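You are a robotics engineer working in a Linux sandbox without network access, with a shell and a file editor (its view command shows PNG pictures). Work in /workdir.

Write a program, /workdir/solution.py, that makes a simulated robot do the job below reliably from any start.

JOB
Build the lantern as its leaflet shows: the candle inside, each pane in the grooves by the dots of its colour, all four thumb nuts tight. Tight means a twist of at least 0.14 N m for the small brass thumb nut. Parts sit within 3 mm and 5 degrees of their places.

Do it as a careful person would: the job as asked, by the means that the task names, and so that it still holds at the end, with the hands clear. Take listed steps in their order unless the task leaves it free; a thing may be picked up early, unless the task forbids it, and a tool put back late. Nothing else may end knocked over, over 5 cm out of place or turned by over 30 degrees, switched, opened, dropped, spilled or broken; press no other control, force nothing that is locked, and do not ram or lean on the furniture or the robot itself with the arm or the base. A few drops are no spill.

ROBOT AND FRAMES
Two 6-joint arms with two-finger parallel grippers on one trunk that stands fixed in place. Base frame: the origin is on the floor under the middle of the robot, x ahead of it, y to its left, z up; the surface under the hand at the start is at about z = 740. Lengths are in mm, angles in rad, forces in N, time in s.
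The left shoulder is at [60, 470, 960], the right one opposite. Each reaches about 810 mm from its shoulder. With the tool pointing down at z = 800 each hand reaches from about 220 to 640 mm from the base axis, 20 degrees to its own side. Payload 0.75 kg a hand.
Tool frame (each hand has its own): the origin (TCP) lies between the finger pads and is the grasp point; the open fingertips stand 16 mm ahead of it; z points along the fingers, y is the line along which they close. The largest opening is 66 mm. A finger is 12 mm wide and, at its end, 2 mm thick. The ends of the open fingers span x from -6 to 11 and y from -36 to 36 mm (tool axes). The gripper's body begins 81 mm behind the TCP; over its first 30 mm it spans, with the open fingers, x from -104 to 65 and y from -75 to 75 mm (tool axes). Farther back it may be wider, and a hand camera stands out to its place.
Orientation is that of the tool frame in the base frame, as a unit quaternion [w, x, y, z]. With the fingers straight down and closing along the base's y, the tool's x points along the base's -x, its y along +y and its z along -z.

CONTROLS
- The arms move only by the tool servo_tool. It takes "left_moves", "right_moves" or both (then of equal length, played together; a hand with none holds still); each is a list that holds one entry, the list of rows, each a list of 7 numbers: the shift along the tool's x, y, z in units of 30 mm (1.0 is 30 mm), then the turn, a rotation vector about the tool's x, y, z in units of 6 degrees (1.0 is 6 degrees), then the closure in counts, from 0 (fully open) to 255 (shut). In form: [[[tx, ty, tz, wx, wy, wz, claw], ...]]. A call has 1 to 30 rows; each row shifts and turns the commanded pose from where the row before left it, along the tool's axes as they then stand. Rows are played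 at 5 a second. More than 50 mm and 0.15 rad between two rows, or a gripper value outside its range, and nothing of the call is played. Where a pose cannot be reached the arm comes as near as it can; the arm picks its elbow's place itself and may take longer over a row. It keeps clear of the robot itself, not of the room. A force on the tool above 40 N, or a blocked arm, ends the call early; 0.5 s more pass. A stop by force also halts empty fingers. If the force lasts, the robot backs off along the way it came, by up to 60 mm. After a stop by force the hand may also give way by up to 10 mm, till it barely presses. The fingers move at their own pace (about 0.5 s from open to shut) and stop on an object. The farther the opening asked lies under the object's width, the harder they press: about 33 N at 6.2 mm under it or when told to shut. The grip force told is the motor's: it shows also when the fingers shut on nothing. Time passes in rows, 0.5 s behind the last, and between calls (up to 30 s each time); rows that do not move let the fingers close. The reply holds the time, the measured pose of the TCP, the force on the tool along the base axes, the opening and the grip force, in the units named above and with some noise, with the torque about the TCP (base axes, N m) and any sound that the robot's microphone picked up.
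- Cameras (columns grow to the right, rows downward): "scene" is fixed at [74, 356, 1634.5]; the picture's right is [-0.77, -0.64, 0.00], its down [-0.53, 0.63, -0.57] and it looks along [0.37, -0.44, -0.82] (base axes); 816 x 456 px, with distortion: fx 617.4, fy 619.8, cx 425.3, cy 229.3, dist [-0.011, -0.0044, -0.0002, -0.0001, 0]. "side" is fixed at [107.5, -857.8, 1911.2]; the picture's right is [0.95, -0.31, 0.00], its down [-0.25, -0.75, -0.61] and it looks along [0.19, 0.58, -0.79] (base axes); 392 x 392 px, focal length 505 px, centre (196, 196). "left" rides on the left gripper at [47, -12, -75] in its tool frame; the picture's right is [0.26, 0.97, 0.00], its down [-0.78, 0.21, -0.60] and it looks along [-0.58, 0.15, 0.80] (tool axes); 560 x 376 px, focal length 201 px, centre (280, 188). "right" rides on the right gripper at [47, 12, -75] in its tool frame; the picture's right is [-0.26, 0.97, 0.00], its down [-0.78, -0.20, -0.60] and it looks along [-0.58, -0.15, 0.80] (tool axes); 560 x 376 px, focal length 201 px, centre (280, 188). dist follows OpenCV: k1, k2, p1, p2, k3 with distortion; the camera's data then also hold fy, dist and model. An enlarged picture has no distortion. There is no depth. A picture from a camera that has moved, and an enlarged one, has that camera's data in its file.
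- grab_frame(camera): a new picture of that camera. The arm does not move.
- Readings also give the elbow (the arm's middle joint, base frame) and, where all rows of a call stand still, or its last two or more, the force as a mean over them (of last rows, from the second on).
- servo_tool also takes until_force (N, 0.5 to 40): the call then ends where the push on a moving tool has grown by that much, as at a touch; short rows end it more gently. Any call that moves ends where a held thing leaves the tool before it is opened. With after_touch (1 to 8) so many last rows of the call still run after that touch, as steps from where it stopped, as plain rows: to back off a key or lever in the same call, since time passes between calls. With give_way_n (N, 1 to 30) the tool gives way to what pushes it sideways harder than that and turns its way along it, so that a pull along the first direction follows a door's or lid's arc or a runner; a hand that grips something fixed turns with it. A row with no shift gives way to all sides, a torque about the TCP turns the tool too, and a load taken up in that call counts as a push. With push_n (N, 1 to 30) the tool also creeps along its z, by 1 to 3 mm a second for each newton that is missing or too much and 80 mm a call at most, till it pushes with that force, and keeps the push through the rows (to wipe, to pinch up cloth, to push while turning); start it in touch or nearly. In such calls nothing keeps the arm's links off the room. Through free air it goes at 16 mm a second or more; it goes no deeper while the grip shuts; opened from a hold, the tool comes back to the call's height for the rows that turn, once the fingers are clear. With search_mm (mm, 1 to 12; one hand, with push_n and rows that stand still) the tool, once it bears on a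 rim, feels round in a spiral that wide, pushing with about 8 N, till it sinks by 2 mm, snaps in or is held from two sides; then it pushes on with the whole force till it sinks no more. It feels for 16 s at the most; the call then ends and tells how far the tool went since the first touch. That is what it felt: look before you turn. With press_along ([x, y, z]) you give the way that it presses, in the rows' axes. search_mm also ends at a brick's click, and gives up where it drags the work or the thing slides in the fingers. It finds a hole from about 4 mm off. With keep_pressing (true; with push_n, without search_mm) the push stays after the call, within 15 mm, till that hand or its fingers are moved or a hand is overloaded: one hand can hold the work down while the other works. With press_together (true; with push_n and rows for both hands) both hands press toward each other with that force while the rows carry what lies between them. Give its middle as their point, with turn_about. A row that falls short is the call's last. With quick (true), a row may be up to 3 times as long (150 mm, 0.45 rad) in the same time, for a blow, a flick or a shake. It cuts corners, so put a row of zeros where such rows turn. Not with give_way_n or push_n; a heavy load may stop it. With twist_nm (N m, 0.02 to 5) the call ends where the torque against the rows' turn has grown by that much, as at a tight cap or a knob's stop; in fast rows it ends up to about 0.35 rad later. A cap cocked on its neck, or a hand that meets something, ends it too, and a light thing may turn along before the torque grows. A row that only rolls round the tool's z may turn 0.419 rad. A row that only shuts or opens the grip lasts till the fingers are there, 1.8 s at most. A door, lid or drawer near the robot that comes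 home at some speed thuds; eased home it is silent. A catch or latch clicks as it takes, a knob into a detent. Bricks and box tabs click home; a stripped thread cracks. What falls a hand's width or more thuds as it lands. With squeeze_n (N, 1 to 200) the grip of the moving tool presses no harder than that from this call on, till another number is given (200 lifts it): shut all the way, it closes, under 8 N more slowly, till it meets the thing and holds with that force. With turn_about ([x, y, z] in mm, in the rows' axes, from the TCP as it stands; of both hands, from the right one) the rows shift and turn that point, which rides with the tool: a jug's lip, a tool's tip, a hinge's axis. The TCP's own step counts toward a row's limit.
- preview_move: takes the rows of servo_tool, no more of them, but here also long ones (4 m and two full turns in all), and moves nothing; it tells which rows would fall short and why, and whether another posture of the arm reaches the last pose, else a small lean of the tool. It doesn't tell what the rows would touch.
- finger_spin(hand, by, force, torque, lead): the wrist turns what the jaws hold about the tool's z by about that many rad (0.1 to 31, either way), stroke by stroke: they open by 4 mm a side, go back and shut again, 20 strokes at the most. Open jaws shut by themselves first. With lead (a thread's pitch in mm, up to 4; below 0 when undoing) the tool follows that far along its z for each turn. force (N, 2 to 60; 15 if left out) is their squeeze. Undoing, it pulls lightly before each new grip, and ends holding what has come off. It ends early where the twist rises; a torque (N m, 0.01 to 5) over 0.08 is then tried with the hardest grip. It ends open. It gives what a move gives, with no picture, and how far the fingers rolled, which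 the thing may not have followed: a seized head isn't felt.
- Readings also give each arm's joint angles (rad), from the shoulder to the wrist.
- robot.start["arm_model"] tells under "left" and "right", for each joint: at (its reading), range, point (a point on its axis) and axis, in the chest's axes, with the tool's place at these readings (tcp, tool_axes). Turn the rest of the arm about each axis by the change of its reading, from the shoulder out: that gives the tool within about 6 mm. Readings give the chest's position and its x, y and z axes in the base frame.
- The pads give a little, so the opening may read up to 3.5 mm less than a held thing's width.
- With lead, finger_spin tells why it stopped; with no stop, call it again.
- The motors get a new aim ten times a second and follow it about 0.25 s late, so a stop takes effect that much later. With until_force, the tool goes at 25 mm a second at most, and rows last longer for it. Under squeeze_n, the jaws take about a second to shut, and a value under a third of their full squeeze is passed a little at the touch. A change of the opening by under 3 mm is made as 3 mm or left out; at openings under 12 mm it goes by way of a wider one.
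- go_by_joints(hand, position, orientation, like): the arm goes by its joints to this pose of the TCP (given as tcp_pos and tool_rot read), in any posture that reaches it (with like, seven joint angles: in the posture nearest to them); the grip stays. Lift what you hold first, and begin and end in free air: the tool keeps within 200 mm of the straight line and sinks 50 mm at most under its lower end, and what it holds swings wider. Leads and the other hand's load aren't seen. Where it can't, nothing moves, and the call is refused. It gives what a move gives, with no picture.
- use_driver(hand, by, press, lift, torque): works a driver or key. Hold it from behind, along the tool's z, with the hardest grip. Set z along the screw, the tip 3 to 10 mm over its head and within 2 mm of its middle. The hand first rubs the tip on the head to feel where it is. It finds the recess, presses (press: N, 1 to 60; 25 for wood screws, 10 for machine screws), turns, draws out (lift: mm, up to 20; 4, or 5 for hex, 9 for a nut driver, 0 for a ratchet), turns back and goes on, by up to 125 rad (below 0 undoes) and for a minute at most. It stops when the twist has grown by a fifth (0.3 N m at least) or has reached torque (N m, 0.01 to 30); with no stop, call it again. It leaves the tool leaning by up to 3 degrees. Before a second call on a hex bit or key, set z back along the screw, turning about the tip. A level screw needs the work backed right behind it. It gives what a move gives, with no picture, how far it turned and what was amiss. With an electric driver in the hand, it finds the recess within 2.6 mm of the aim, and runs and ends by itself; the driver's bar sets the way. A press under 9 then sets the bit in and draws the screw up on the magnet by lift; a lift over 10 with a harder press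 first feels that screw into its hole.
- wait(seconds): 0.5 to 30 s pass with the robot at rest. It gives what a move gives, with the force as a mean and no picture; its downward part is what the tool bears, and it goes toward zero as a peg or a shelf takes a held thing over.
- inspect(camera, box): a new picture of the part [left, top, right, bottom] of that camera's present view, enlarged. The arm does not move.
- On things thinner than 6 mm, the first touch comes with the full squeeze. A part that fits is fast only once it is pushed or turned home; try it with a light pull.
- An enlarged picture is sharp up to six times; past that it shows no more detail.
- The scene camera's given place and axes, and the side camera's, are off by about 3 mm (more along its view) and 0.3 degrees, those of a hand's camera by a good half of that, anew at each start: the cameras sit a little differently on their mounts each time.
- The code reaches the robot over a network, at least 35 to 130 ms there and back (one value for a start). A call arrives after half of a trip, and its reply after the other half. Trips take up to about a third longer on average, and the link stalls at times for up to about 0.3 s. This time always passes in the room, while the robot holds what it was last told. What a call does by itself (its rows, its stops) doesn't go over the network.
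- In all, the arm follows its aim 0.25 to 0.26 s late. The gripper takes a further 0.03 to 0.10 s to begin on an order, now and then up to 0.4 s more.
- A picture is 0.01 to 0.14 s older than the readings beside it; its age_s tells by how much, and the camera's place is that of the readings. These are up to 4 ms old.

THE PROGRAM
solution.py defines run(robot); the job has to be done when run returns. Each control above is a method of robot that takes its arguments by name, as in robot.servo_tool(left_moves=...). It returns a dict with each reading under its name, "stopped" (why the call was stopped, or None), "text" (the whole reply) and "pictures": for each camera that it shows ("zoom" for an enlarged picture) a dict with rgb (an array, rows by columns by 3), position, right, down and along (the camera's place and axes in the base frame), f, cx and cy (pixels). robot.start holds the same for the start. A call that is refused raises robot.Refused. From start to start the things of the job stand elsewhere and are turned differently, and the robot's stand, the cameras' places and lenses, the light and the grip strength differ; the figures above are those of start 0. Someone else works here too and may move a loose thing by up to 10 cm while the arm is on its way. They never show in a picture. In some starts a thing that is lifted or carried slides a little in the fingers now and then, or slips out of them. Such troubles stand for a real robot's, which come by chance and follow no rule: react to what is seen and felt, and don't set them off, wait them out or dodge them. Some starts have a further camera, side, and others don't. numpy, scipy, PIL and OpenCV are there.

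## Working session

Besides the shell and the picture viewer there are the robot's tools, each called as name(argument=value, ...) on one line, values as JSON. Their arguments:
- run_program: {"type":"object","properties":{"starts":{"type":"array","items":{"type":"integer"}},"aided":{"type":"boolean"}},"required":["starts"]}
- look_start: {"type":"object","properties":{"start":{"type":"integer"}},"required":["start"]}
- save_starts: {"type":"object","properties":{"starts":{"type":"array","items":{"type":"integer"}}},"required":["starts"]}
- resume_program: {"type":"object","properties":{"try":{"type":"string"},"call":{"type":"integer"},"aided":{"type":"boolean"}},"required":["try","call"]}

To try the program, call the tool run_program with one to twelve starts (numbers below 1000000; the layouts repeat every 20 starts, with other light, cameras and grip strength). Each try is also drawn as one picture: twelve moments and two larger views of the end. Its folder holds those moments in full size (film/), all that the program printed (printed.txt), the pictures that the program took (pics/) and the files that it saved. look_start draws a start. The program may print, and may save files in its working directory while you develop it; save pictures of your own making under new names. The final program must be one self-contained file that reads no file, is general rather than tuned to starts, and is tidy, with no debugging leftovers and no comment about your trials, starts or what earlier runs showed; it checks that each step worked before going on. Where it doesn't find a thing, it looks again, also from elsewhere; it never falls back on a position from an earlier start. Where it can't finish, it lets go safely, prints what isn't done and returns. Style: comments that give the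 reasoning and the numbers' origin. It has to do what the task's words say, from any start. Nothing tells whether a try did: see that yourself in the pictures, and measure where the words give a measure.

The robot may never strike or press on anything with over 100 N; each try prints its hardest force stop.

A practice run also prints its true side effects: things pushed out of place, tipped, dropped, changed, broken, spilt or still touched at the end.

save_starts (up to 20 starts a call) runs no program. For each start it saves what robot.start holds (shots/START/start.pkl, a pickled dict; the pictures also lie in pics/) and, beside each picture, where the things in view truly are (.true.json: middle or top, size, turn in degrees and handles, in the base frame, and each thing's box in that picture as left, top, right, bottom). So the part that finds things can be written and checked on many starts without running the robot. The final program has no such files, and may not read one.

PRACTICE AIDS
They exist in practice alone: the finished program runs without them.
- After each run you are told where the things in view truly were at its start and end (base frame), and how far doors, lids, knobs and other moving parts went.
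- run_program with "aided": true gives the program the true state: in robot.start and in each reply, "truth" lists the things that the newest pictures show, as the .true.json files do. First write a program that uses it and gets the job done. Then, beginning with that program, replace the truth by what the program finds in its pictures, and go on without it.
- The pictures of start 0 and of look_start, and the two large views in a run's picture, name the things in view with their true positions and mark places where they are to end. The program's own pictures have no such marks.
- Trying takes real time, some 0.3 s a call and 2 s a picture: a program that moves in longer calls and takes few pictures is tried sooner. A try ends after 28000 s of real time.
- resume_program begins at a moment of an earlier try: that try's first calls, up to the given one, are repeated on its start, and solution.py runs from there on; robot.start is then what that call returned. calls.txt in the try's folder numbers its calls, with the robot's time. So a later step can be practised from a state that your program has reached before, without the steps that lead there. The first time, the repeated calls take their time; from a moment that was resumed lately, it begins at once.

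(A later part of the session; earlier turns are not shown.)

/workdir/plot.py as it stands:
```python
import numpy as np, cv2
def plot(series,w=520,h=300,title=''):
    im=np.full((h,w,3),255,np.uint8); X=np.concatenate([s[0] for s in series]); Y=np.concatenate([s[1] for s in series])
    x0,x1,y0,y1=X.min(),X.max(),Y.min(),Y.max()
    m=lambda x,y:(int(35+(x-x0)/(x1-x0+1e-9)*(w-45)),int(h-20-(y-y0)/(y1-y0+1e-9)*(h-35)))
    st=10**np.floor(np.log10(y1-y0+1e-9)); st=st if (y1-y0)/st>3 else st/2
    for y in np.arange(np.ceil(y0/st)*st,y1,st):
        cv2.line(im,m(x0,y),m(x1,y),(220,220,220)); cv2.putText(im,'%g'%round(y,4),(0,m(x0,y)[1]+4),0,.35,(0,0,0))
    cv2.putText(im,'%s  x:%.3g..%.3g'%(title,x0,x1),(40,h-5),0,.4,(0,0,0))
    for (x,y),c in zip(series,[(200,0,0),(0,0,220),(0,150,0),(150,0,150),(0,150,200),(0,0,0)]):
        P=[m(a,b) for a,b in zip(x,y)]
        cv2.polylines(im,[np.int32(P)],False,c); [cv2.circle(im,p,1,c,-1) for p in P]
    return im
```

View /workdir/v/a.png

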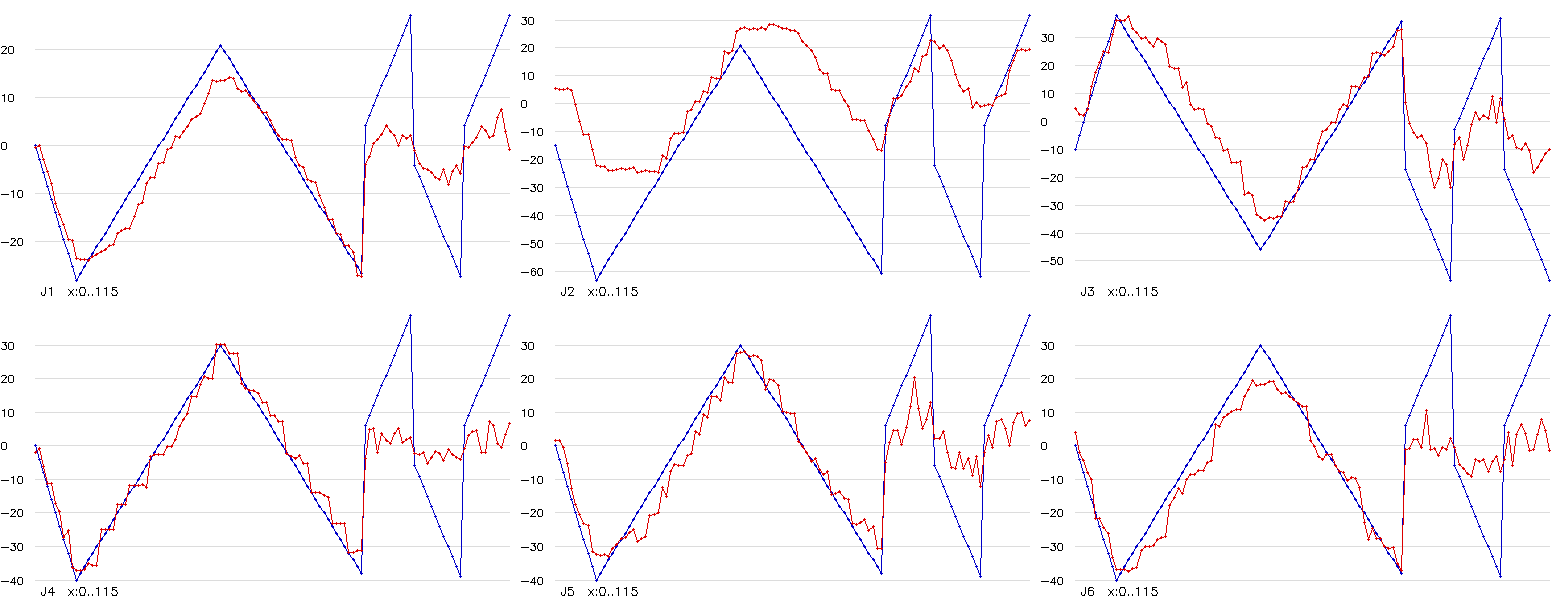

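```bash
cd /workdir
cat > src/p1_geometry.py <<'E'
import itertools

import cv2
import numpy as np
from scipy.optimize import least_squares
from scipy.spatial.transform import Rotation

# ----------------------------------------------------------------------------
# Poses are 4 x 4 matrices; lengths are in mm, angles in rad unless named deg.
# ----------------------------------------------------------------------------

UP = np.array([0.0, 0.0, 1.0])
POINTING_DOWN = np.diag([-1.0, 1.0, -1.0])


class Trouble(Exception):
    """A step did not work; the text says what was seen or felt."""


def turn(vector):
    return cv2.Rodrigues(np.asarray(vector, float))[0]


def turn_vector(matrix):
    return Rotation.from_matrix(matrix[:3, :3]).as_rotvec()


def about_z(angle):
    return turn(UP * angle)


def frame(position=(0, 0, 0), axes=None):
    pose = np.eye(4)
    pose[:3, 3] = position
    if axes is not None:
        pose[:3, :3] = axes
    return pose


def upright(x, y, z, yaw=0.0):
    return frame((x, y, z), about_z(yaw))


def inverse(pose):
    return frame(-pose[:3, :3].T @ pose[:3, 3], pose[:3, :3].T)


def apply(pose, points):
    return np.asarray(points, float) @ pose[:3, :3].T + pose[:3, 3]


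def nudged(pose, step):
    """The pose shifted by step[:3] and turned by step[3:], in its own axes."""
    return pose @ frame(step[:3], turn(step[3:]))


def raised(pose, height):
    return frame(UP * height) @ pose


def yaw_of(pose):
    return np.arctan2(pose[1, 0], pose[0, 0])


def lean_of(pose):
    return np.arccos(np.clip(pose[2, 2], -1, 1))


def norm(vectors):
    return np.linalg.norm(vectors, axis=-1)


def unit(vectors):
    return vectors / np.maximum(norm(vectors), 1e-9)[..., None]


def bearing(vector):
    return np.arctan2(vector[1], vector[0])


def wrapped(angle, period=2 * np.pi):
    return (angle + period / 2) % period - period / 2


def angle_about(axis, a, b):
    """The turn about an axis that takes the direction of a to that of b."""
    return np.arctan2(axis @ np.cross(a, b), a @ b - (a @ axis) * (b @ axis))


def tool_axes(heading, tilt=0.0):
    """Fingers down, then tilted towards the heading; the camera trails."""
    return about_z(heading) @ turn((0, -tilt, 0)) @ POINTING_DOWN


def between(a, b, share):
    axes = turn(turn_vector(b[:3, :3] @ a[:3, :3].T) * share) @ a[:3, :3]
    return frame(a[:3, 3] + share * (b[:3, 3] - a[:3, 3]), axes)


def corners(low, high):
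    return np.array(list(itertools.product(*zip(low, high))), float)


def circle(radius, z=0.0, count=48):
    angles = np.arange(count) * 2 * np.pi / count
    return np.c_[radius * np.cos(angles), radius * np.sin(angles), np.full(count, z)]


E
cat > src/p3_arm.py <<'E'
# ----------------------------------------------------------------------------
# The arms
# ----------------------------------------------------------------------------

JOINTS = [0, 1, 3, 4, 5, 6]     # the readings list a third joint that never moves
FULL_OPENING = 66.0
# A joint that has slid stops this far off its aim (reading less aim), first
# when it turned forwards, then backwards. These are only starting values; each
# arm learns its own. The shoulder's are for a wrist 450 mm out.
USUAL_LAG = np.array([[-4, 1, -2, -3, -3, -5], [4, 41, 12, 3, 3, 5]]) * 1e-3
# A sticking joint lands about this far from where it is sent.
LANDING_SCATTER = np.array([1.2, 3.0, 2.5, 3.5, 3.5, 3.5]) * 1e-3
JOINT_SETS = [list(s) for n in range(1, 7) for s in itertools.combinations(range(6), n)]


class Arm:
    """One arm: its calibrated model, and moves that allow for its friction.

    q holds the motors' angles as read, aim those last ordered. The true pose
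    follows from q, the joints' zero errors and the shoulder's shift.
    """

    def __init__(self, robot, side):
        self.robot, self.side = robot, side
        self.sign = 1 if side == "left" else -1
        model = robot.start["arm_model"][side]
        chest = np.array(robot.start["chest position"]).round()
        self.rest = np.array(model["at"])[JOINTS]
        self.limits = np.array(model["range"])[JOINTS]
        self.pivots = np.array(model["point"])[JOINTS] + chest
        self.axes = unit(np.array(model["axis"])[JOINTS])
        axes = Rotation.from_matrix(np.array(model["tool_axes"]).T).as_matrix()
        self.rest_pose = frame(np.array(model["tcp"]) + chest, axes)
        self.given_mount = inverse(self.rest_pose) @ camera_pose(robot.start["pictures"][side])
        self.errors = np.zeros(15)  # 6 joint zeros, 3 shoulder shift, 6 camera mount
        self.lag = USUAL_LAG.copy()
        self.q = self.rest.copy()
        self.aim = self.rest.copy()
        self.opening = FULL_OPENING
        self.read(robot.start)

    # --- model ---

    def chain(self, q):
        """The tool's pose by the maker's model, and its Jacobian."""
        pose, axes, pivots = np.eye(4), [], []
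        for axis, pivot, angle in zip(self.axes, self.pivots, q - self.rest):
            axes.append(pose[:3, :3] @ axis)
            pivots.append(apply(pose, pivot))
            rotation = turn(axis * angle)
            pose = pose @ frame(pivot - rotation @ pivot, rotation)
        pose = pose @ self.rest_pose
        return pose, np.vstack([np.cross(axes, pose[:3, 3] - np.array(pivots)).T, np.array(axes).T])

    def pose_at(self, q):
        return frame(self.errors[6:9]) @ self.chain(q + self.errors[:6])[0]

    @property
    def pose(self):
        return self.pose_at(self.q)

    @property
    def mount(self):
        return nudged(self.given_mount, self.errors[9:])

    @property
    def shoulder(self):
        return self.pivots[1] + self.errors[6:9]

    def angles_for(self, pose, bend=None, stretch=596.0):
        """Motor angles for a true pose, or None where it is out of reach.

        bend is the sign of the wrist's pitch. The stretched arm is 606 mm
        long from shoulder to wrist; close to that it can't be steered.
        """
        bend = bend or np.sign(self.q[4])
        shoulder, elbow, wrist = self.pivots[1], self.pivots[2], self.pivots[4]
        change = frame(-self.errors[6:9]) @ pose @ inverse(self.rest_pose)
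        goal = apply(change, wrist) - shoulder
        upper, fore = elbow - shoulder, wrist - elbow
        if not 200 < norm(goal) < stretch:
            return None
        d = np.zeros(6)
        d[0] = angle_about(self.axes[0], wrist - shoulder, goal)
        cosine = (goal @ goal - upper @ upper - fore @ fore) / (2 * norm(upper) * norm(fore))
        d[2] = np.arccos(cosine) - angle_about(self.axes[2], upper, fore)
        swing, fold = turn(self.axes[0] * d[0]), turn(self.axes[2] * d[2])
        d[1] = angle_about(self.axes[1], upper + fold @ fore, swing.T @ goal)
        left_over = (swing @ turn(self.axes[1] * d[1]) @ fold).T @ change[:3, :3]
        roll, pitch, spin = self.axes[3:]
        along = left_over @ spin
        d[4] = (bend * np.arccos(np.clip(roll @ along, -1, 1))
                - angle_about(pitch, roll, spin))
        d[3] = angle_about(roll, turn(pitch * d[4]) @ spin, along)
        d[5] = turn_vector((turn(roll * d[3]) @ turn(pitch * d[4])).T @ left_over) @ spin
        q = wrapped(self.rest + d - self.errors[:6])
        inside = (q > self.limits[:, 0] + 0.08) & (q < self.limits[:, 1] - 0.08)
        # With a straight wrist the two roll joints line up and can't be told apart.
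        return q if inside.all() and abs(q[4]) > 0.2 else None

    def angles_read(self, pose, near, turn_noise):
        """Motor angles from a reported pose, which is finer than the joint readings."""
        weight = np.r_[np.full(3, 1 / 0.05), np.full(3, 1 / turn_noise)]
        q = near.copy()
        for _ in range(3):
            now, jacobian = self.chain(q)
            miss = np.r_[pose[:3, 3] - now[:3, 3], turn_vector(pose[:3, :3] @ now[:3, :3].T)]
            q += np.linalg.lstsq(np.vstack([jacobian * weight[:, None], np.eye(6) / 0.002]),
                                 np.r_[miss * weight, (near - q) / 0.002], rcond=None)[0]
        return q

    # --- talking to the robot ---

    def read(self, reply):
        w, x, y, z = reply[self.side + "_tool_rot"]
        pose = frame(reply[self.side + "_tcp_pos"], Rotation.from_quat([x, y, z, w]).as_matrix())
        self.q = self.angles_read(pose, np.array(reply[self.side + "_joint angles"])[JOINTS], 8e-4)
        self.width = reply[self.side + "_gripper_width"]
        self.reply = reply
        return reply

    def send(self, aims, **options):
        """Play motor aims, one a row, split where a step is too long for a row."""
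        rows, last = [], self.chain(self.aim)[0]
        closure = float(np.clip(255 * (1 - self.opening / FULL_OPENING), 0, 255))
        for aim in aims:
            step = inverse(last) @ self.chain(aim)[0]
            parts = int(max(norm(step[:3, 3]) / 46, norm(turn_vector(step)) / 0.14)) + 1
            for k in range(1, parts + 1):
                pose = self.chain(self.aim + (aim - self.aim) * k / parts)[0]
                step, last = inverse(last) @ pose, pose
                rows.append([*map(float, step[:3, 3] / 30),
                             *map(float, turn_vector(step) / np.radians(6)), closure])
            self.aim = aim
        for first in range(0, len(rows), 30):
            moves = {self.side + "_moves": [rows[first:first + 30]]}
            reply = self.read(self.robot.servo_tool(**moves, **options))
            if reply["stopped"]:
                self.forget_aim()
                raise Trouble(f"the {self.side} arm was stopped: {reply['stopped']}")

    def forget_aim(self):
        """After the robot has set its own aim, take that to lie mid-way in the friction band."""
        self.aim = self.q - self.lag.mean(axis=0) * self.load(self.q)

    def go_by_joints(self, q):
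        """A free-air move that may change the wrist's posture; it also makes the aim known."""
        aim = q - self.lag.mean(axis=0) * self.load(q)
        pose = self.chain(aim)[0]
        x, y, z, w = map(float, Rotation.from_matrix(pose[:3, :3]).as_quat())
        self.read(self.robot.go_by_joints(
            hand=self.side, position=[float(v) for v in pose[:3, 3]], orientation=[w, x, y, z],
            like=[float(v) for v in np.insert(aim, 2, 0)]))
        self.aim = aim

    # --- moves ---

    def load(self, q):
        """The shoulder's sag and friction grow with how far out the hand is."""
        out = norm((self.chain(q)[0][:3, 3] - self.pivots[1])[:2])
        return np.array([1, out / 450, 1, 1, 1, 1])

    def follow(self, path, learn=True, **options):
        """Run along motor angles, leading each joint by the lag of its direction."""
        aims, aim, at = [], self.aim, self.q.copy()
        backwards, moved = np.zeros(6, int), np.zeros(6, bool)
        for q in path:
            moves = abs(q - at) > 0.002
            backwards[moves] = (q < at)[moves]
            lead = self.lag[backwards, range(6)] * self.load(q)
            moved |= moves
            at[moves] = q[moves]
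            aim = np.where(moved, q - lead, aim)
            aims.append(aim)
        before = self.q
        self.send(aims, **options)
        if learn:
            self.learn(moved & (abs(self.q - before) > 0.003), backwards, 0.5)

    def learn(self, joints, backwards, rate):
        seen = (self.q - self.aim) / self.load(self.q)
        for j in np.flatnonzero(joints):
            self.lag[backwards[j], j] += rate * (seen[j] - self.lag[backwards[j], j])

    def line_to(self, goal, speed=150.0, start=None, bend=None):
        """Motor angles along a straight line, eased at both ends; None if out of reach."""
        start = self.pose if start is None else start
        rows = max(norm(goal[:3, 3] - start[:3, 3]) / (speed / 5),
                   norm(turn_vector(goal[:3, :3] @ start[:3, :3].T)) / 0.11)
        path = [self.angles_for(between(start, goal, share), bend, 603) for share in eased(rows)]
        if any(q is None for q in path) or (abs(np.diff(path, axis=0)) > 0.6).any():
            return None
        return path

    def move(self, goal, speed=150.0, **options):
        path = self.line_to(goal, speed)
        if path is None:
            raise Trouble(f"the {self.side} arm can't reach {goal[:3, 3].round()}")
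        self.follow(path + path[-1:], **options)

    def swing_to(self, q, speed=200.0):
        """Motor angles along an even turn of all joints."""
        a, b = self.pose, self.pose_at(q)
        rows = max(norm(b[:3, 3] - a[:3, 3]) / (speed / 5), abs(q - self.q).max() / 0.12)
        return [self.q + share * (q - self.q) for share in eased(rows)]

    def miss(self, goal, tip):
        """How far a point riding with the tool, and the tool's turn, are from the goal."""
        pose = self.pose
        return np.r_[apply(goal, tip) - apply(pose, tip),
                     turn_vector(goal[:3, :3] @ pose[:3, :3].T)]

    def trim(self, goal, tip=(0, 0, 0), across=1.0, height=1.5, lean_deg=0.8, yaw_deg=0.8, tries=14):
        """Bring the tip within the given tolerances of its goal; tells whether it got there.

        Every joint that is moved lands a little off, so each try moves just
        the set of joints that promises the smallest miss; friction holds the rest.
        """
        weight = 1 / np.r_[across, across, height, np.radians([lean_deg, lean_deg, yaw_deg])]
        for _ in range(tries):
            miss = self.miss(goal, tip) * weight
            if max(norm(miss[:2]), abs(miss[2]), norm(miss[3:5]), abs(miss[5])) < 1:
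                return True
            pose, jacobian = self.chain(self.q + self.errors[:6])
            jacobian[:3] += np.cross(jacobian[3:].T, pose[:3, :3] @ tip).T
            jacobian *= weight[:, None]
            scatter = (norm(jacobian.T) * LANDING_SCATTER) ** 2
            options = []
            for joints in JOINT_SETS:
                columns = jacobian[:, joints]
                step = np.linalg.solve(columns.T @ columns + np.eye(len(joints)) * 50, columns.T @ miss)
                cost = norm(miss - columns @ step) ** 2 + 0.5 * scatter[joints].sum()
                options.append((cost, joints, step))
            _, joints, step = min(options, key=lambda option: option[0])
            change = np.zeros(6)
            change[joints] = step
            self.creep(change)
        return False

    def creep(self, change):
        """One small step of some joints. One that still sticks is led harder next time."""
        moves, backwards, before = change != 0, (change < 0).astype(int), self.q
        lead = self.lag[backwards, range(6)] * self.load(self.q)
        aim = np.where(moves, self.q + change - lead, self.aim)
        self.send([aim, aim])
        slid = (self.q - before) * np.sign(change) > 0.001
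        self.learn(moves & slid, backwards, 0.6)
        for j in np.flatnonzero(moves & ~slid):
            self.lag[backwards[j], j] -= np.sign(change[j]) * max(abs(change[j]), 0.002)

    def set_fingers(self, opening, squeeze=200):
        self.opening = opening
        self.send([self.aim] * (2 if squeeze == 200 else 5), squeeze_n=squeeze)

    # --- camera ---

    def look(self, points=None, margin=1.15):
        """A picture from the hand, enlarged to take in the given points."""
        given = self.robot.start["pictures"][self.side]
        box = None
        if points is not None:
            box = View(given, self.pose @ self.mount).box_round(points, margin)
        if box is None:
            picture = self.robot.grab_frame(camera=self.side)["pictures"][self.side]
        else:
            picture = self.robot.inspect(camera=self.side, box=box)["pictures"]["zoom"]
        self.q = self.angles_read(camera_pose(picture) @ inverse(self.given_mount), self.q, 1e-4)
        return View(picture, self.pose @ self.mount, self)


def eased(rows):
    """Shares of a way for about so many full-speed rows, with a soft start and end."""
    count = int(np.ceil(rows)) + (2 if rows > 2 else 0) or 1
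    speeds = np.minimum(np.minimum(np.arange(count) + 1, count - np.arange(count)), 3)
    return np.cumsum(speeds) / speeds.sum()


E
cat > src/p2_view.py <<'E'
# ----------------------------------------------------------------------------
# Pictures
# ----------------------------------------------------------------------------

def camera_pose(picture):
    axes = np.array([picture["right"], picture["down"], picture["along"]]).T
    return frame(picture["position"], Rotation.from_matrix(axes).as_matrix())


class View:
    """A picture with the pose of its camera and, for a hand's, the state of that arm."""

    def __init__(self, picture, camera, arm=None):
        self.rgb, self.camera, self.f = picture["rgb"], camera, picture["f"]
        # The given centre counts from a pixel's corner, OpenCV from its middle.
        self.lens = np.array([[self.f, 0, picture["cx"] - 0.5],
                              [0, picture.get("fy", self.f), picture["cy"] - 0.5], [0, 0, 1]])
        self.size = np.array(self.rgb.shape[1::-1])
        self.side = arm and arm.side
        if arm:
            self.q, self.tool, self.width = arm.q.copy(), arm.pose, arm.width

    def project(self, points):
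        seen = apply(inverse(self.camera), points) @ self.lens.T
        return seen[..., :2] / np.maximum(seen[..., 2:], 1.0)

    def shows(self, pixels, border=0):
        return ((pixels > border) & (pixels < self.size - 1 - border)).all(axis=-1)

    def scale_at(self, point):
        """Pixels a mm."""
        return self.f / max(apply(inverse(self.camera), point)[2], 1.0)

    def box_round(self, points, margin):
        """The box to enlarge so that the points fill the picture; None for all of it."""
        pixels = np.clip(self.project(points), 0, self.size)
        low, high = pixels.min(axis=0), pixels.max(axis=0)
        share = max(((high - low) / self.size).max() * margin, 1 / 6)   # sharp up to six times
        if share > 0.92:
            return None
        half = self.size * share / 2
        middle = np.clip((low + high) / 2, half, self.size - half)
        return [int(round(v)) for v in np.r_[middle - half, middle + half]]

    def plan(self, plane, half, scale, image=None):
        """The picture as it lies on a plane's x and y, and the map from there back to pixels."""
        to_mm = np.array([[1 / scale, 0, -half], [0, 1 / scale, -half], [0, 0, 1]])
        back = self.lens @ (inverse(self.camera) @ plane)[:3, [0, 1, 3]] @ to_mm
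        count = int(2 * half * scale) + 1
        flat = cv2.warpPerspective(self.rgb if image is None else image, back, (count, count),
                                   flags=cv2.WARP_INVERSE_MAP | cv2.INTER_LINEAR)
        grid = np.arange(count)
        flat[back[2, 0] * grid + back[2, 1] * grid[:, None] + back[2, 2] < 10] = 0   # behind the lens
        return flat, back


def paint(rgb, colour):
    """How clearly each pixel has one of the kit's four colours, from 0 to 1."""
    r, g, b = np.moveaxis(rgb.astype(np.float32) + 8, -1, 0)
    if colour == "red":
        share = (r - 1.9 * np.maximum(g, b)) / r * 3 * (r > 45)
    elif colour == "green":
        share = (g - 1.25 * np.maximum(r, b)) / g * 4
    elif colour == "blue":
        share = (b - 1.35 * np.maximum(r, g)) / b * 4
    else:
        share = np.clip((g - 2.4 * b) / g * 4, 0, 1) * (g / r - 0.72) * 15
    return np.clip(share, 0, 1)


def draw_dots(dots, half, scale):
    """Dots (x, y, radius, brightness) as a picture to match."""
    count = int(2 * half * scale) + 1
    image = np.zeros((count, count), np.uint8)
    for x, y, radius, value in dots:
        centre = np.round((np.array([x, y]) + half) * scale * 16).astype(int)
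        cv2.circle(image, tuple(centre), int(radius * scale * 16), int(255 * value), -1, cv2.LINE_AA, 4)
    return image.astype(np.float32) / 255


def peak_shift(a, b, c):
    """Where the top of a parabola through three neighbours lies."""
    return 0.5 * (a - c) / np.minimum(a - 2 * b + c, -1e-9)


def match_dots(view, pose, dots, chosen, search):
    """Find the chosen painted dots within so many mm of where the pose puts them."""
    half, scale = 78, 4
    flat, back = view.plan(pose, half, scale, view.rgb.max(axis=2).astype(np.float32))
    blur = max(0.7, 0.6 * scale / view.scale_at(pose[:3, 3]))
    model = cv2.GaussianBlur(draw_dots(dots, half, scale), (0, 0), blur)
    points, pixels, m = [], [], int(search * scale)
    for x, y, radius, _ in dots[chosen]:
        spot = (np.array([x, y]) + half) * scale
        (u, v), w = spot.round().astype(int), int((radius + 1.3) * scale)
        score = cv2.matchTemplate(flat[v - w - m:v + w + m + 1, u - w - m:u + w + m + 1],
                                  model[v - w:v + w + 1, u - w:u + w + 1], cv2.TM_CCOEFF_NORMED)
        row, column = np.unravel_index(score.argmax(), score.shape)
        if score[row, column] > 0.8 and 0 < min(row, column) and max(row, column) < 2 * m:
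            spot += [column - m + peak_shift(*score[row, column - 1:column + 2]),
                     row - m + peak_shift(*score[row - 1:row + 2, column])]
            pixel = back @ [*spot, 1]
            points.append((x, y, 0))
            pixels.append(pixel[:2] / pixel[2])
    return np.reshape(points, (-1, 3)), np.reshape(pixels, (-1, 2))


def fit_dots(view, pose, dots, least=25):
    """The pose of a painted face from its dots: (pose, points, pixels), or None.

    The large dots go first, as the small ones stand too close for a wide search.
    """
    for search, smallest in ((4.5, 2.9), (3, 2.9), (2, 1.4), (1.5, 0), (1, 0)):
        points, pixels = match_dots(view, pose, dots, dots[:, 2] > smallest, search)
        if len(points) < 6:
            return None
        fit = least_squares(lambda step: (view.project(apply(nudged(pose, step), points)) - pixels).ravel(),
                            np.zeros(6), loss="soft_l1", f_scale=0.3, x_scale=[1, 1, 1, .01, .01, .01])
        pose = nudged(pose, fit.x)
    good = norm(fit.fun.reshape(-1, 2)) < 0.7
    return (pose, points[good], pixels[good]) if good.sum() >= least else None


E
cat > src/p1b_kit.py <<'E'
# ----------------------------------------------------------------------------
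# The kit, as measured in enlarged pictures
# ----------------------------------------------------------------------------

TABLE = 740.0
BASE_TOP = TABLE + 22
ROD_TOP = TABLE + 144
RODS = np.array([(47, 47, 0), (-47, 47, 0), (-47, -47, 0), (47, -47, 0)], float)
SIDE_COLOURS = ("yellow", "blue", "green", "red")   # at the base's +x, +y, -x and -y


def border_dots():
    """125 gold dots, evenly spread along a square of 126 mm with 3 mm corners."""
    straight, dots = 120, []
    quarter = straight + 1.5 * np.pi
    for k in range(125):
        side, way = divmod(k * 4 * quarter / 125, quarter)
        arc = max(way - straight, 0) / 3
        spot = (60 + 3 * np.cos(arc), min(way, straight) - 60 + 3 * np.sin(arc), 0)
        dots.append((*(about_z(side * np.pi / 2) @ spot)[:2], 1.2, 1))
    return dots


def side_dots(side):
    """The eight coloured dots on one side of the base."""
    row = [(35, 0, 5.2)] + [(55.5, 9.5 * k, 5 - 0.65 * abs(k)) for k in range(-3, 4)]
    return [(*(about_z(side * np.pi / 2) @ (x, y, 0))[:2], radius, 1) for x, y, radius in row]


BASE_DOTS = np.array([(x, y, 1.5, 1) for x, y, _ in circle(25.5, count=28)]
                     + sum(map(side_dots, range(4)), []) + border_dots())


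E
cat > src/p4_calibrate.py <<'E'
# ----------------------------------------------------------------------------
# Finding the base, and calibrating the arms on its dots
# ----------------------------------------------------------------------------

def search_base(view, middle, half):
    """The best match for the four rows of coloured dots within a square: (score, pose)."""
    scale = 0.6
    flat = view.plan(upright(*middle[:2], BASE_TOP), half + 70, scale)[0]
    maps = [paint(flat, colour) for colour in SIDE_COLOURS]
    best = (-1, None)
    for yaw in np.radians(np.arange(0, 360, 4)):
        score = 0
        for side, found in enumerate(maps):
            dots = np.array(side_dots(side + yaw / (np.pi / 2))) + (0, 0, 1, 0)
            mask = cv2.GaussianBlur(draw_dots(dots, 80, scale), (0, 0), 1.3)
            mask = (mask - 0.8 * cv2.GaussianBlur(mask, (0, 0), 6)) / mask.sum()
            score = score + np.sqrt(np.maximum(cv2.filter2D(found, -1, mask), 0))
        row, column = np.unravel_index(score.argmax(), score.shape)
        if score[row, column] > best[0]:
            x, y = np.array([column, row]) / scale - half - 70 + middle[:2]
            best = (score[row, column], upright(x, y, BASE_TOP, yaw))
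    return best


def settle_on_rows(view, pose):
    """Correct a rough pose of the base by the middles of its coloured dots.

    An uncalibrated camera sees the base tilted by some degrees, which is
    more than the match of single dots can bridge.
    """
    half, scale = 80, 2
    for _ in range(2):
        flat, back = view.plan(pose, half, scale)
        points, pixels = [], []
        for side, colour in enumerate(SIDE_COLOURS):
            found = paint(flat, colour)
            for group in (side_dots(side)[:1], side_dots(side)[1:]):
                mask = cv2.GaussianBlur(draw_dots(group, half, scale), (0, 0), 1.5)
                score = cv2.matchTemplate(np.pad(found, 16), mask, cv2.TM_CCORR) / mask.sum()
                row, column = np.unravel_index(score.argmax(), score.shape)
                if score[row, column] > 0.15:
                    x, y = group[len(group) // 2][:2]
                    pixel = back @ [(x + half) * scale + column - 16, (y + half) * scale + row - 16, 1]
                    points.append((x, y, 0))
                    pixels.append(pixel[:2] / pixel[2])
        if len(points) >= 5:
            pose = nudged(pose, least_squares(
                lambda step: np.r_[(view.project(apply(nudged(pose, step), points)) - pixels).ravel(),
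                                   step[2] / 15, step[3:5] / 0.06],
                np.zeros(6), loss="soft_l1", x_scale=[1, 1, 1, .01, .01, .01]).x)
    return pose


def sight_base(view, guess, search=0):
    """The base's pose in a view, with the dots that gave it; None if it isn't there."""
    if search:
        guess = settle_on_rows(view, search_base(view, guess[:3, 3], search)[1])
    return fit_dots(view, guess, BASE_DOTS, least=40)


# Spread of the errors before calibration: joint zeros, shoulder shift, and
# the camera's shift and turn on its mount.
ERROR_SPREAD = np.r_[np.full(6, 0.05), np.full(3, 8.0), np.full(3, 1.8), np.full(3, 0.003)]
# How well one sighting gives the camera's pose (mm and rad), the arm's own unsteadiness included.
SIGHTING_NOISE = np.r_[np.full(3, 0.25), np.full(3, 0.001)]


def sighting_miss(arm, q, seen, base):
    """How far the base as seen from the camera lies from where it stands."""
    miss = inverse(base) @ arm.pose_at(q) @ arm.mount @ seen
    return np.r_[miss[:3, 3], turn_vector(miss)] / SIGHTING_NOISE


def calibrate(arms, sightings, stands):
    """Fit the arms' errors and the base's stands to all sightings; returns the stands.

    A sighting is (arm, q, the base in the camera's frame, number of its stand).
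    """
    def unpack(x):
        for k, arm in enumerate(arms):
            arm.errors = x[15 * k:15 * k + 15].copy()
        return [upright(a, b, BASE_TOP, yaw) for a, b, yaw in x[15 * len(arms):].reshape(-1, 3)]

    def misses(x):
        bases = unpack(x)
        return np.concatenate([sighting_miss(arm, q, seen, bases[k]) for arm, q, seen, k in sightings]
                              + [arm.errors / ERROR_SPREAD for arm in arms])

    start = np.concatenate([arm.errors for arm in arms] + [[*s[:2, 3], yaw_of(s)] for s in stands])
    return unpack(least_squares(misses, start, x_scale="jac", loss="soft_l1", f_scale=3, max_nfev=30).x)


def calibration_poses(arm, base, count):
    """Motor angles that show the base in as different postures as possible.

    The hand stays 90 mm over the rods and on the robot's side of the base,
    well away from the leaflet behind it.
    """
    chance, middle, candidates = np.random.default_rng(0), base[:3, 3], []
    given = arm.robot.start["pictures"][arm.side]
    for _ in range(4000):
        place = middle + (chance.uniform(-240, -20), arm.sign * chance.uniform(-40, 300), 0)
        place[2] = chance.uniform(ROD_TOP + 90, ROD_TOP + 170)
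        way = middle - place
        tilt = np.clip(np.arctan2(norm(way[:2]), -way[2]) - chance.uniform(0.1, 0.6), 0, 0.8)
        axes = tool_axes(bearing(way) + chance.uniform(-0.5, 0.5), tilt) @ about_z(chance.uniform(-2, 2))
        pose = frame(place, axes)
        # The fingers begin about 170 rows down in the picture.
        pixels = View(given, pose @ arm.mount).project(apply(base, RODS * 1.35))
        if (place[0] < 200 or norm(way) > 370 or pixels.min() < 15
                or pixels[:, 0].max() > 545 or pixels[:, 1].max() > 185):
            continue
        q = arm.angles_for(pose, 1, 590)
        if q is not None and q[4] > 0.5 and abs(q[3]) < 1.2:
            candidates.append(q)
        if len(candidates) == 60:
            break
    if len(candidates) < count:
        raise Trouble(f"the {arm.side} hand can't get a view of the base")

    def information(q):
        seen, errors, rows = inverse(arm.pose_at(q) @ arm.mount) @ base, arm.errors, []
        for step in np.diag(ERROR_SPREAD * 1e-3):
            arm.errors = errors + step
            rows.append(sighting_miss(arm, q, seen, base) * 1e3)
        arm.errors = errors
        return np.array(rows) @ np.array(rows).T

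    gains, known, chosen = [information(q) for q in candidates], np.eye(15), []
    for _ in range(count):
        k = max(range(len(gains)), key=lambda k: np.linalg.slogdet(known + gains[k])[1])
        known = known + gains.pop(k)
        chosen.append(candidates.pop(k))
    return sorted(chosen, key=lambda q: q[5])


E
cat > build.sh <<'E'
#!/bin/bash
# build.sh [dev files...]
cd /workdir; cat $(ls src/p*.py | LC_ALL=C sort -t_ -k1,1) "$@" > solution.py
E
chmod +x build.sh; ./build.sh; cat > t1.py <<'E'
exec(open('solution.py').read())
import pickle,time
np.set_printoptions(precision=3,suppress=True,linewidth=200)
class Rb: pass
for s in range(20):
    rb=Rb(); rb.start=pickle.load(open(f'shots/{s}/start.pkl','rb'))
    import json; tb=[t for t in json.load(open(f'shots/{s}/pics/000_scene.true.json'))['things'] if 'base' in t['name']][0]
    p=rb.start['pictures']['scene']; t=time.time(); sc,B=search_base(View(p,camera_pose(p)),np.array([420,0]),260); t=time.time()-t
    out=[]
    for h in ('left','right'):
        A=Arm(rb,h); q=A.rest+[.1,.1,.2,.3,-.2,.4]; q2=A.angles_for(A.pose_at(q)); q[4]=-.7; q3=A.angles_for(A.pose_at(q),-1)
        out.append(abs(q3-q).max())
    print(s,round(sc,2),B[:2,3]-tb['centre'][:2],round(np.degrees(wrapped(yaw_of(B)-np.radians(tb['yaw'])))),round(t,1),np.array(out),A.given_mount[:3,3], rb.start['chest position'])
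t=time.time(); print(np.array(calibration_poses(A,upright(*tb['centre'][:2],762),7)),time.time()-t)
E
python3 t1.py
```

```text
0 1.62 [-3.667 -4.667] -1 2.0 [0. 0.] [ 47.733  12.486 -75.092] [0.1, 0.0, 960.0]
1 2.59 [6.    4.667] -1 2.1 [0. 0.] [ 46.829  12.511 -75.423] [0.0, 0.1, 960.1]
2 2.15 [-1.667 -0.667] 4 2.1 [0. 0.] [ 47.403  12.511 -75.421] [-0.1, -0.0, 959.9]
3 2.63 [ 4.    -0.333] -1 2.2 [0. 0.] [ 47.584  12.36  -75.521] [0.2, 0.2, 960.2]
4 1.98 [ 0.333 -8.   ] 3 2.1 [0. 0.] [ 47.63   12.664 -75.53 ] [-0.2, -0.1, 959.9]
5 2.45 [-2.667 -2.333] 1 2.1 [0. 0.] [ 46.443  12.208 -75.539] [0.2, 0.0, 959.8]
6 2.22 [-1.667 -4.667] 0 2.2 [0. 0.] [ 46.927  12.176 -75.461] [-0.1, -0.1, 960.0]
7 1.99 [13.     5.333] -1 2.2 [0. 0.] [ 47.045  12.361 -75.225] [0.1, 0.0, 959.9]
8 2.33 [-2.333 -0.333] -1 2.2 [0. 0.] [ 47.534  12.19  -75.183] [-0.0, -0.1, 959.9]
9 2.35 [-1.667 -2.333] -1 2.1 [0. 0.] [ 47.479  12.942 -75.191] [-0.0, -0.0, 960.0]
10 1.56 [-110.     213.333] -166 2.0 [0. 0.] [ 47.723  12.303 -75.266] [-0.1, -0.0, 960.0]
11 1.39 [ 24.333 270.667] -62 2.0 [0. 0.] [ 47.376  12.075 -75.546] [0.2, 0.1, 959.9]
12 2.28 [-0.333  9.667] 0 2.2 [0. 0.] [ 46.622  13.075 -75.311] [-0.2, 0.2, 960.1]
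13 1.79 [-2.667 -2.   ] 0 2.1 [0. 0.] [ 47.328  12.766 -75.383] [0.1, -0.0, 960.0]
14 2.13 [-0.667 -7.667] 0 2.1 [0. 0.] [ 47.563  12.741 -75.191] [0.2, -0.1, 960.0]
15 2.01 [-1.333 -4.   ] 0 2.1 [0. 0.] [ 46.573  12.882 -75.356] [-0.3, 0.1, 960.1]
16 2.64 [7.333 7.   ] 2 2.2 [0. 0.] [ 47.422  12.273 -75.634] [0.1, -0.1, 960.0]
17 2.25 [-3.667 -0.667] 0 2.2 [0. 0.] [ 47.432  12.506 -75.552] [-0.2, 0.1, 960.0]
18 2.04 [-3.333  4.667] -2 2.2 [0. 0.] [ 47.011  12.295 -75.446] [-0.1, -0.2, 960.0]
19 1.93 [2.    0.333] 1 2.2 [0. 0.] [ 47.546  12.436 -75.561] [0.1, -0.1, 959.8]
[[ 0.783  0.194  1.365  0.043  1.55  -2.457]
 [ 0.497 -0.259  2.328  0.882  0.601 -1.695]
 [ 1.04   0.707  0.744 -0.001  1.691 -1.223]
 [ 1.263  0.562  0.904 -0.299  1.615  0.003]
 [ 0.431  0.014  1.898  0.433  1.23   0.184]
 [ 1.38   0.007  1.967 -0.534  0.754  1.578]
 [ 1.31   0.511  1.115 -0.215  1.465  2.036]] 0.18608903884887695
```

```bash
cd /workdir; cat > src/p7_job.py <<'E'
# ----------------------------------------------------------------------------
# The job
# ----------------------------------------------------------------------------

class Bench:
    def __init__(self, robot):
        self.robot = robot
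        self.left, self.right = self.arms = Arm(robot, "left"), Arm(robot, "right")
        self.sightings, self.stands = [], []

    def rest_angles(self, arm):
        return arm.angles_for(frame((290, arm.sign * 420, 1020), tool_axes(-arm.sign * 0.3)), 1)

    def note_sighting(self, arm, view, pose):
        self.sightings.append((arm, view.q, inverse(view.camera) @ pose, len(self.stands) - 1))

    def find_base(self):
        picture = self.robot.grab_frame(camera="scene")["pictures"]["scene"]
        return search_base(View(picture, camera_pose(picture)), np.array([420, 0]), 260)[1]

    def calibrate(self):
        for arm in self.arms:
            arm.go_by_joints(self.rest_angles(arm))
        self.stands = [self.find_base()]
        for arm in self.arms:
            seen = 0
            for q in calibration_poses(arm, self.stands[0], 7):
                arm.follow(arm.swing_to(q) + [q])
                view = arm.look(apply(self.stands[0], RODS * 1.4), 1.15 if seen > 1 else 1.6)
                found = sight_base(view, self.stands[0]) if seen > 1 else None
                found = found or sight_base(view, self.stands[0], 50)
                print(arm.side, found and (len(found[1]), (found[0][:3, 3] - self.stands[0][:3, 3]).round(1)), (arm.q - q).round(3))
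                if found:
                    seen += 1
                    self.note_sighting(arm, view, found[0])
                    self.stands = calibrate(self.arms, self.sightings, self.stands)
            arm.follow(arm.swing_to(self.rest_angles(arm)))
        self.base = self.stands[0]
E
cat > src/dev.py <<'E'

# ---- dev only ----
import pickle, time
np.set_printoptions(precision=2, suppress=True, linewidth=220)
LOG=[]; TAG=['']
_look=Arm.look
def look_logged(self,*a,**k):
    v=_look(self,*a,**k); LOG.append(dict(tag=TAG[0],view={k:x for k,x in v.__dict__.items()},mount=self.mount,clock=self.reply['clock'])); return v
Arm.look=look_logged
def tru(robot,name):
    out=[]
    for t in robot.start['truth']:
        if name in t['name'] and 'holder' not in t['name'].replace(name,''): out.append(upright(*t['centre'],np.radians(t['yaw'])))
    return out
def dump(b,**k):
    pickle.dump(dict(log=LOG,errors={a.side:a.errors for a in b.arms},stands=b.stands,start=dict(b.robot.start),**k),open('log.pkl','wb'))
E
cat > src/e4.py <<'E'
def go(arm,T,bend=1):
    q=arm.angles_for(T,bend)
    if q is None: print('no reach',T[:3,3]); return False
    arm.follow(arm.swing_to(q)+[q]); return True
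def run(robot):
    b=Bench(robot); R,L=b.right,b.left
    try:
        TAG[0]='cal'; b.calibrate(); B=b.base; tb=tru(robot,'base')[0]
        print('base',B[:3,3]-tb[:3,3],np.degrees(yaw_of(B)-yaw_of(tb)),R.reply['clock'])
        for a in b.arms: print(np.degrees(a.errors[:6]),a.errors[6:12],np.degrees(a.errors[12:]),(a.lag*1000).round().tolist())
        print('res',np.abs([sighting_miss(a,q,s,B)*SIGHTING_NOISE*[1,1,1,57,57,57] for a,q,s,k in b.sightings]).max(0))
        TAG[0]='survey'
        for arm,dys in ((L,(260,90)),(R,(-100,-270,-430))):
            for i,dy in enumerate(dys):
                for dx in ((-110,30) if i%2==0 else (30,-110)):
                    aimat=np.array([B[0,3]+dx,B[1,3]+dy,TABLE])
                    for back in range(20,300,20):
                        P=aimat+[-back*0.8,arm.sign*(back-20)*0.6,260]; way=aimat-P
                        T=frame(P,tool_axes(bearing(way),np.arctan2(norm(way[:2]),260)-0.05))
                        if P[0]<B[0,3]+20 and arm.angles_for(T,1) is not None: break
                    go(arm,T); arm.look(aimat+corners((-90,-100,0),(90,100,0)),1.0)
            go(arm,arm.pose_at(b.rest_angles(arm)))
        if abs(tb[0,3]-456)>1: return
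        TAG[0]='grip'
        for yaw,op in ((0,66),(0,0),(90,66),(-90,66),(180-40,66)):
            go(R,frame((330,-150,960),tool_axes(np.radians(yaw+0)))); R.set_fingers(op)
            if yaw==0 and op==66: go(L,frame((330,200,1040),tool_axes(-np.pi/2,np.radians(50))))
            L.look(R.pose[:3,3]+corners((-150,0,-30),(150,0,220)),1.0); LOG[-1]['other']=R.pose; LOG[-1]['ow']=R.width
        go(L,L.pose_at(b.rest_angles(L)))
        TAG[0]='fingers'
        go(R,frame((B[0,3]-60,-200,960),tool_axes(0.2,0.6)))
        for op in (66,45,30,18,0): R.set_fingers(op); print(op,R.width); R.look()
        R.set_fingers(66)
        TAG[0]='rod'; rod=apply(B,RODS[2]); rod[2]=ROD_TOP
        for off,tilt in (((-20,-20,45),0.),((-50,-50,30),.8)):
            go(R,frame(rod+off,tool_axes(np.pi/4,tilt))); R.look(rod+corners((-8,-8,-20),(8,8,3)))
        go(R,frame((380,-250,1000),tool_axes(0)))
        TAG[0]='post'; P=tru(robot,'post')[0]
        for off,h,tilt in (((0,0,90),0,0),((35,0,90),0,0),((0,0,90),90,0),((-50,0,70),0,.7)):
            T=frame(P[:3,3]+off,tool_axes(np.radians(h),tilt)); go(R,T); t0=R.reply['clock']
            ok=R.trim(T,(0,0,80),0.6); print('trim',ok,round(R.reply['clock']-t0,1),R.miss(T,(0,0,80))*[1,1,1,57,57,57])
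            R.look(apply(P,corners((-10,-10,40),(10,10,54)))); R.look(apply(P,corners((-10,-10,-40),(10,10,54))))
        go(R,frame((420,-420,960),tool_axes(0)))
        TAG[0]='roof'; P=tru(robot,'roof')[0]
        for off,h,tilt in (((0,0,130),0,0),((0,0,130),90,0),((0,0,130),-90,0),((0,0,130),150,0),((-100,0,70),0,.6)):
            go(R,frame(P[:3,3]+off,tool_axes(np.radians(h),tilt))); R.look(apply(P,corners((-66,-66,-19),(66,66,19))),1.03)
        R.look(apply(P,corners((-16,-16,-11),(16,16,19))))
        go(R,frame((370,-320,900),tool_axes(0)))
        TAG[0]='nut'; P=tru(robot,'nut')[0]
        for off,h,tilt in (((0,0,50),0,0),((-60,0,35),0,.7)):
            go(R,frame(P[:3,3]+off,tool_axes(np.radians(h),tilt))); R.look(apply(P,corners((-12,-12,-8),(12,12,8))))
        go(R,frame((330,-330,1000),tool_axes(0)))
        TAG[0]='candle'; P=tru(robot,'candle')[0]; go(L,frame((340,120,1000),tool_axes(0)))
        for off,h,tilt in (((-15,20,75),0,0),((-70,10,45),0,.7)):
            go(L,frame(P[:3,3]+off,tool_axes(np.radians(h),tilt))); L.look(apply(P,corners((-20,-20,-21),(20,20,21))))
        go(L,frame((340,160,960),tool_axes(0)))
        TAG[0]='pane'; P=tru(robot,'yellow')[0]
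        for off,h,tilt in (((-20,90,90),-80,0.3),((-110,10,70),0,.7)):
            go(L,frame(P[:3,3]+off,tool_axes(np.radians(h),tilt))); L.look(apply(P,corners((-50,-12,-58),(50,12,52))),1.02)
    finally: dump(b)
E
./build.sh src/dev.py src/e4.py
```

```text
(no output)
```

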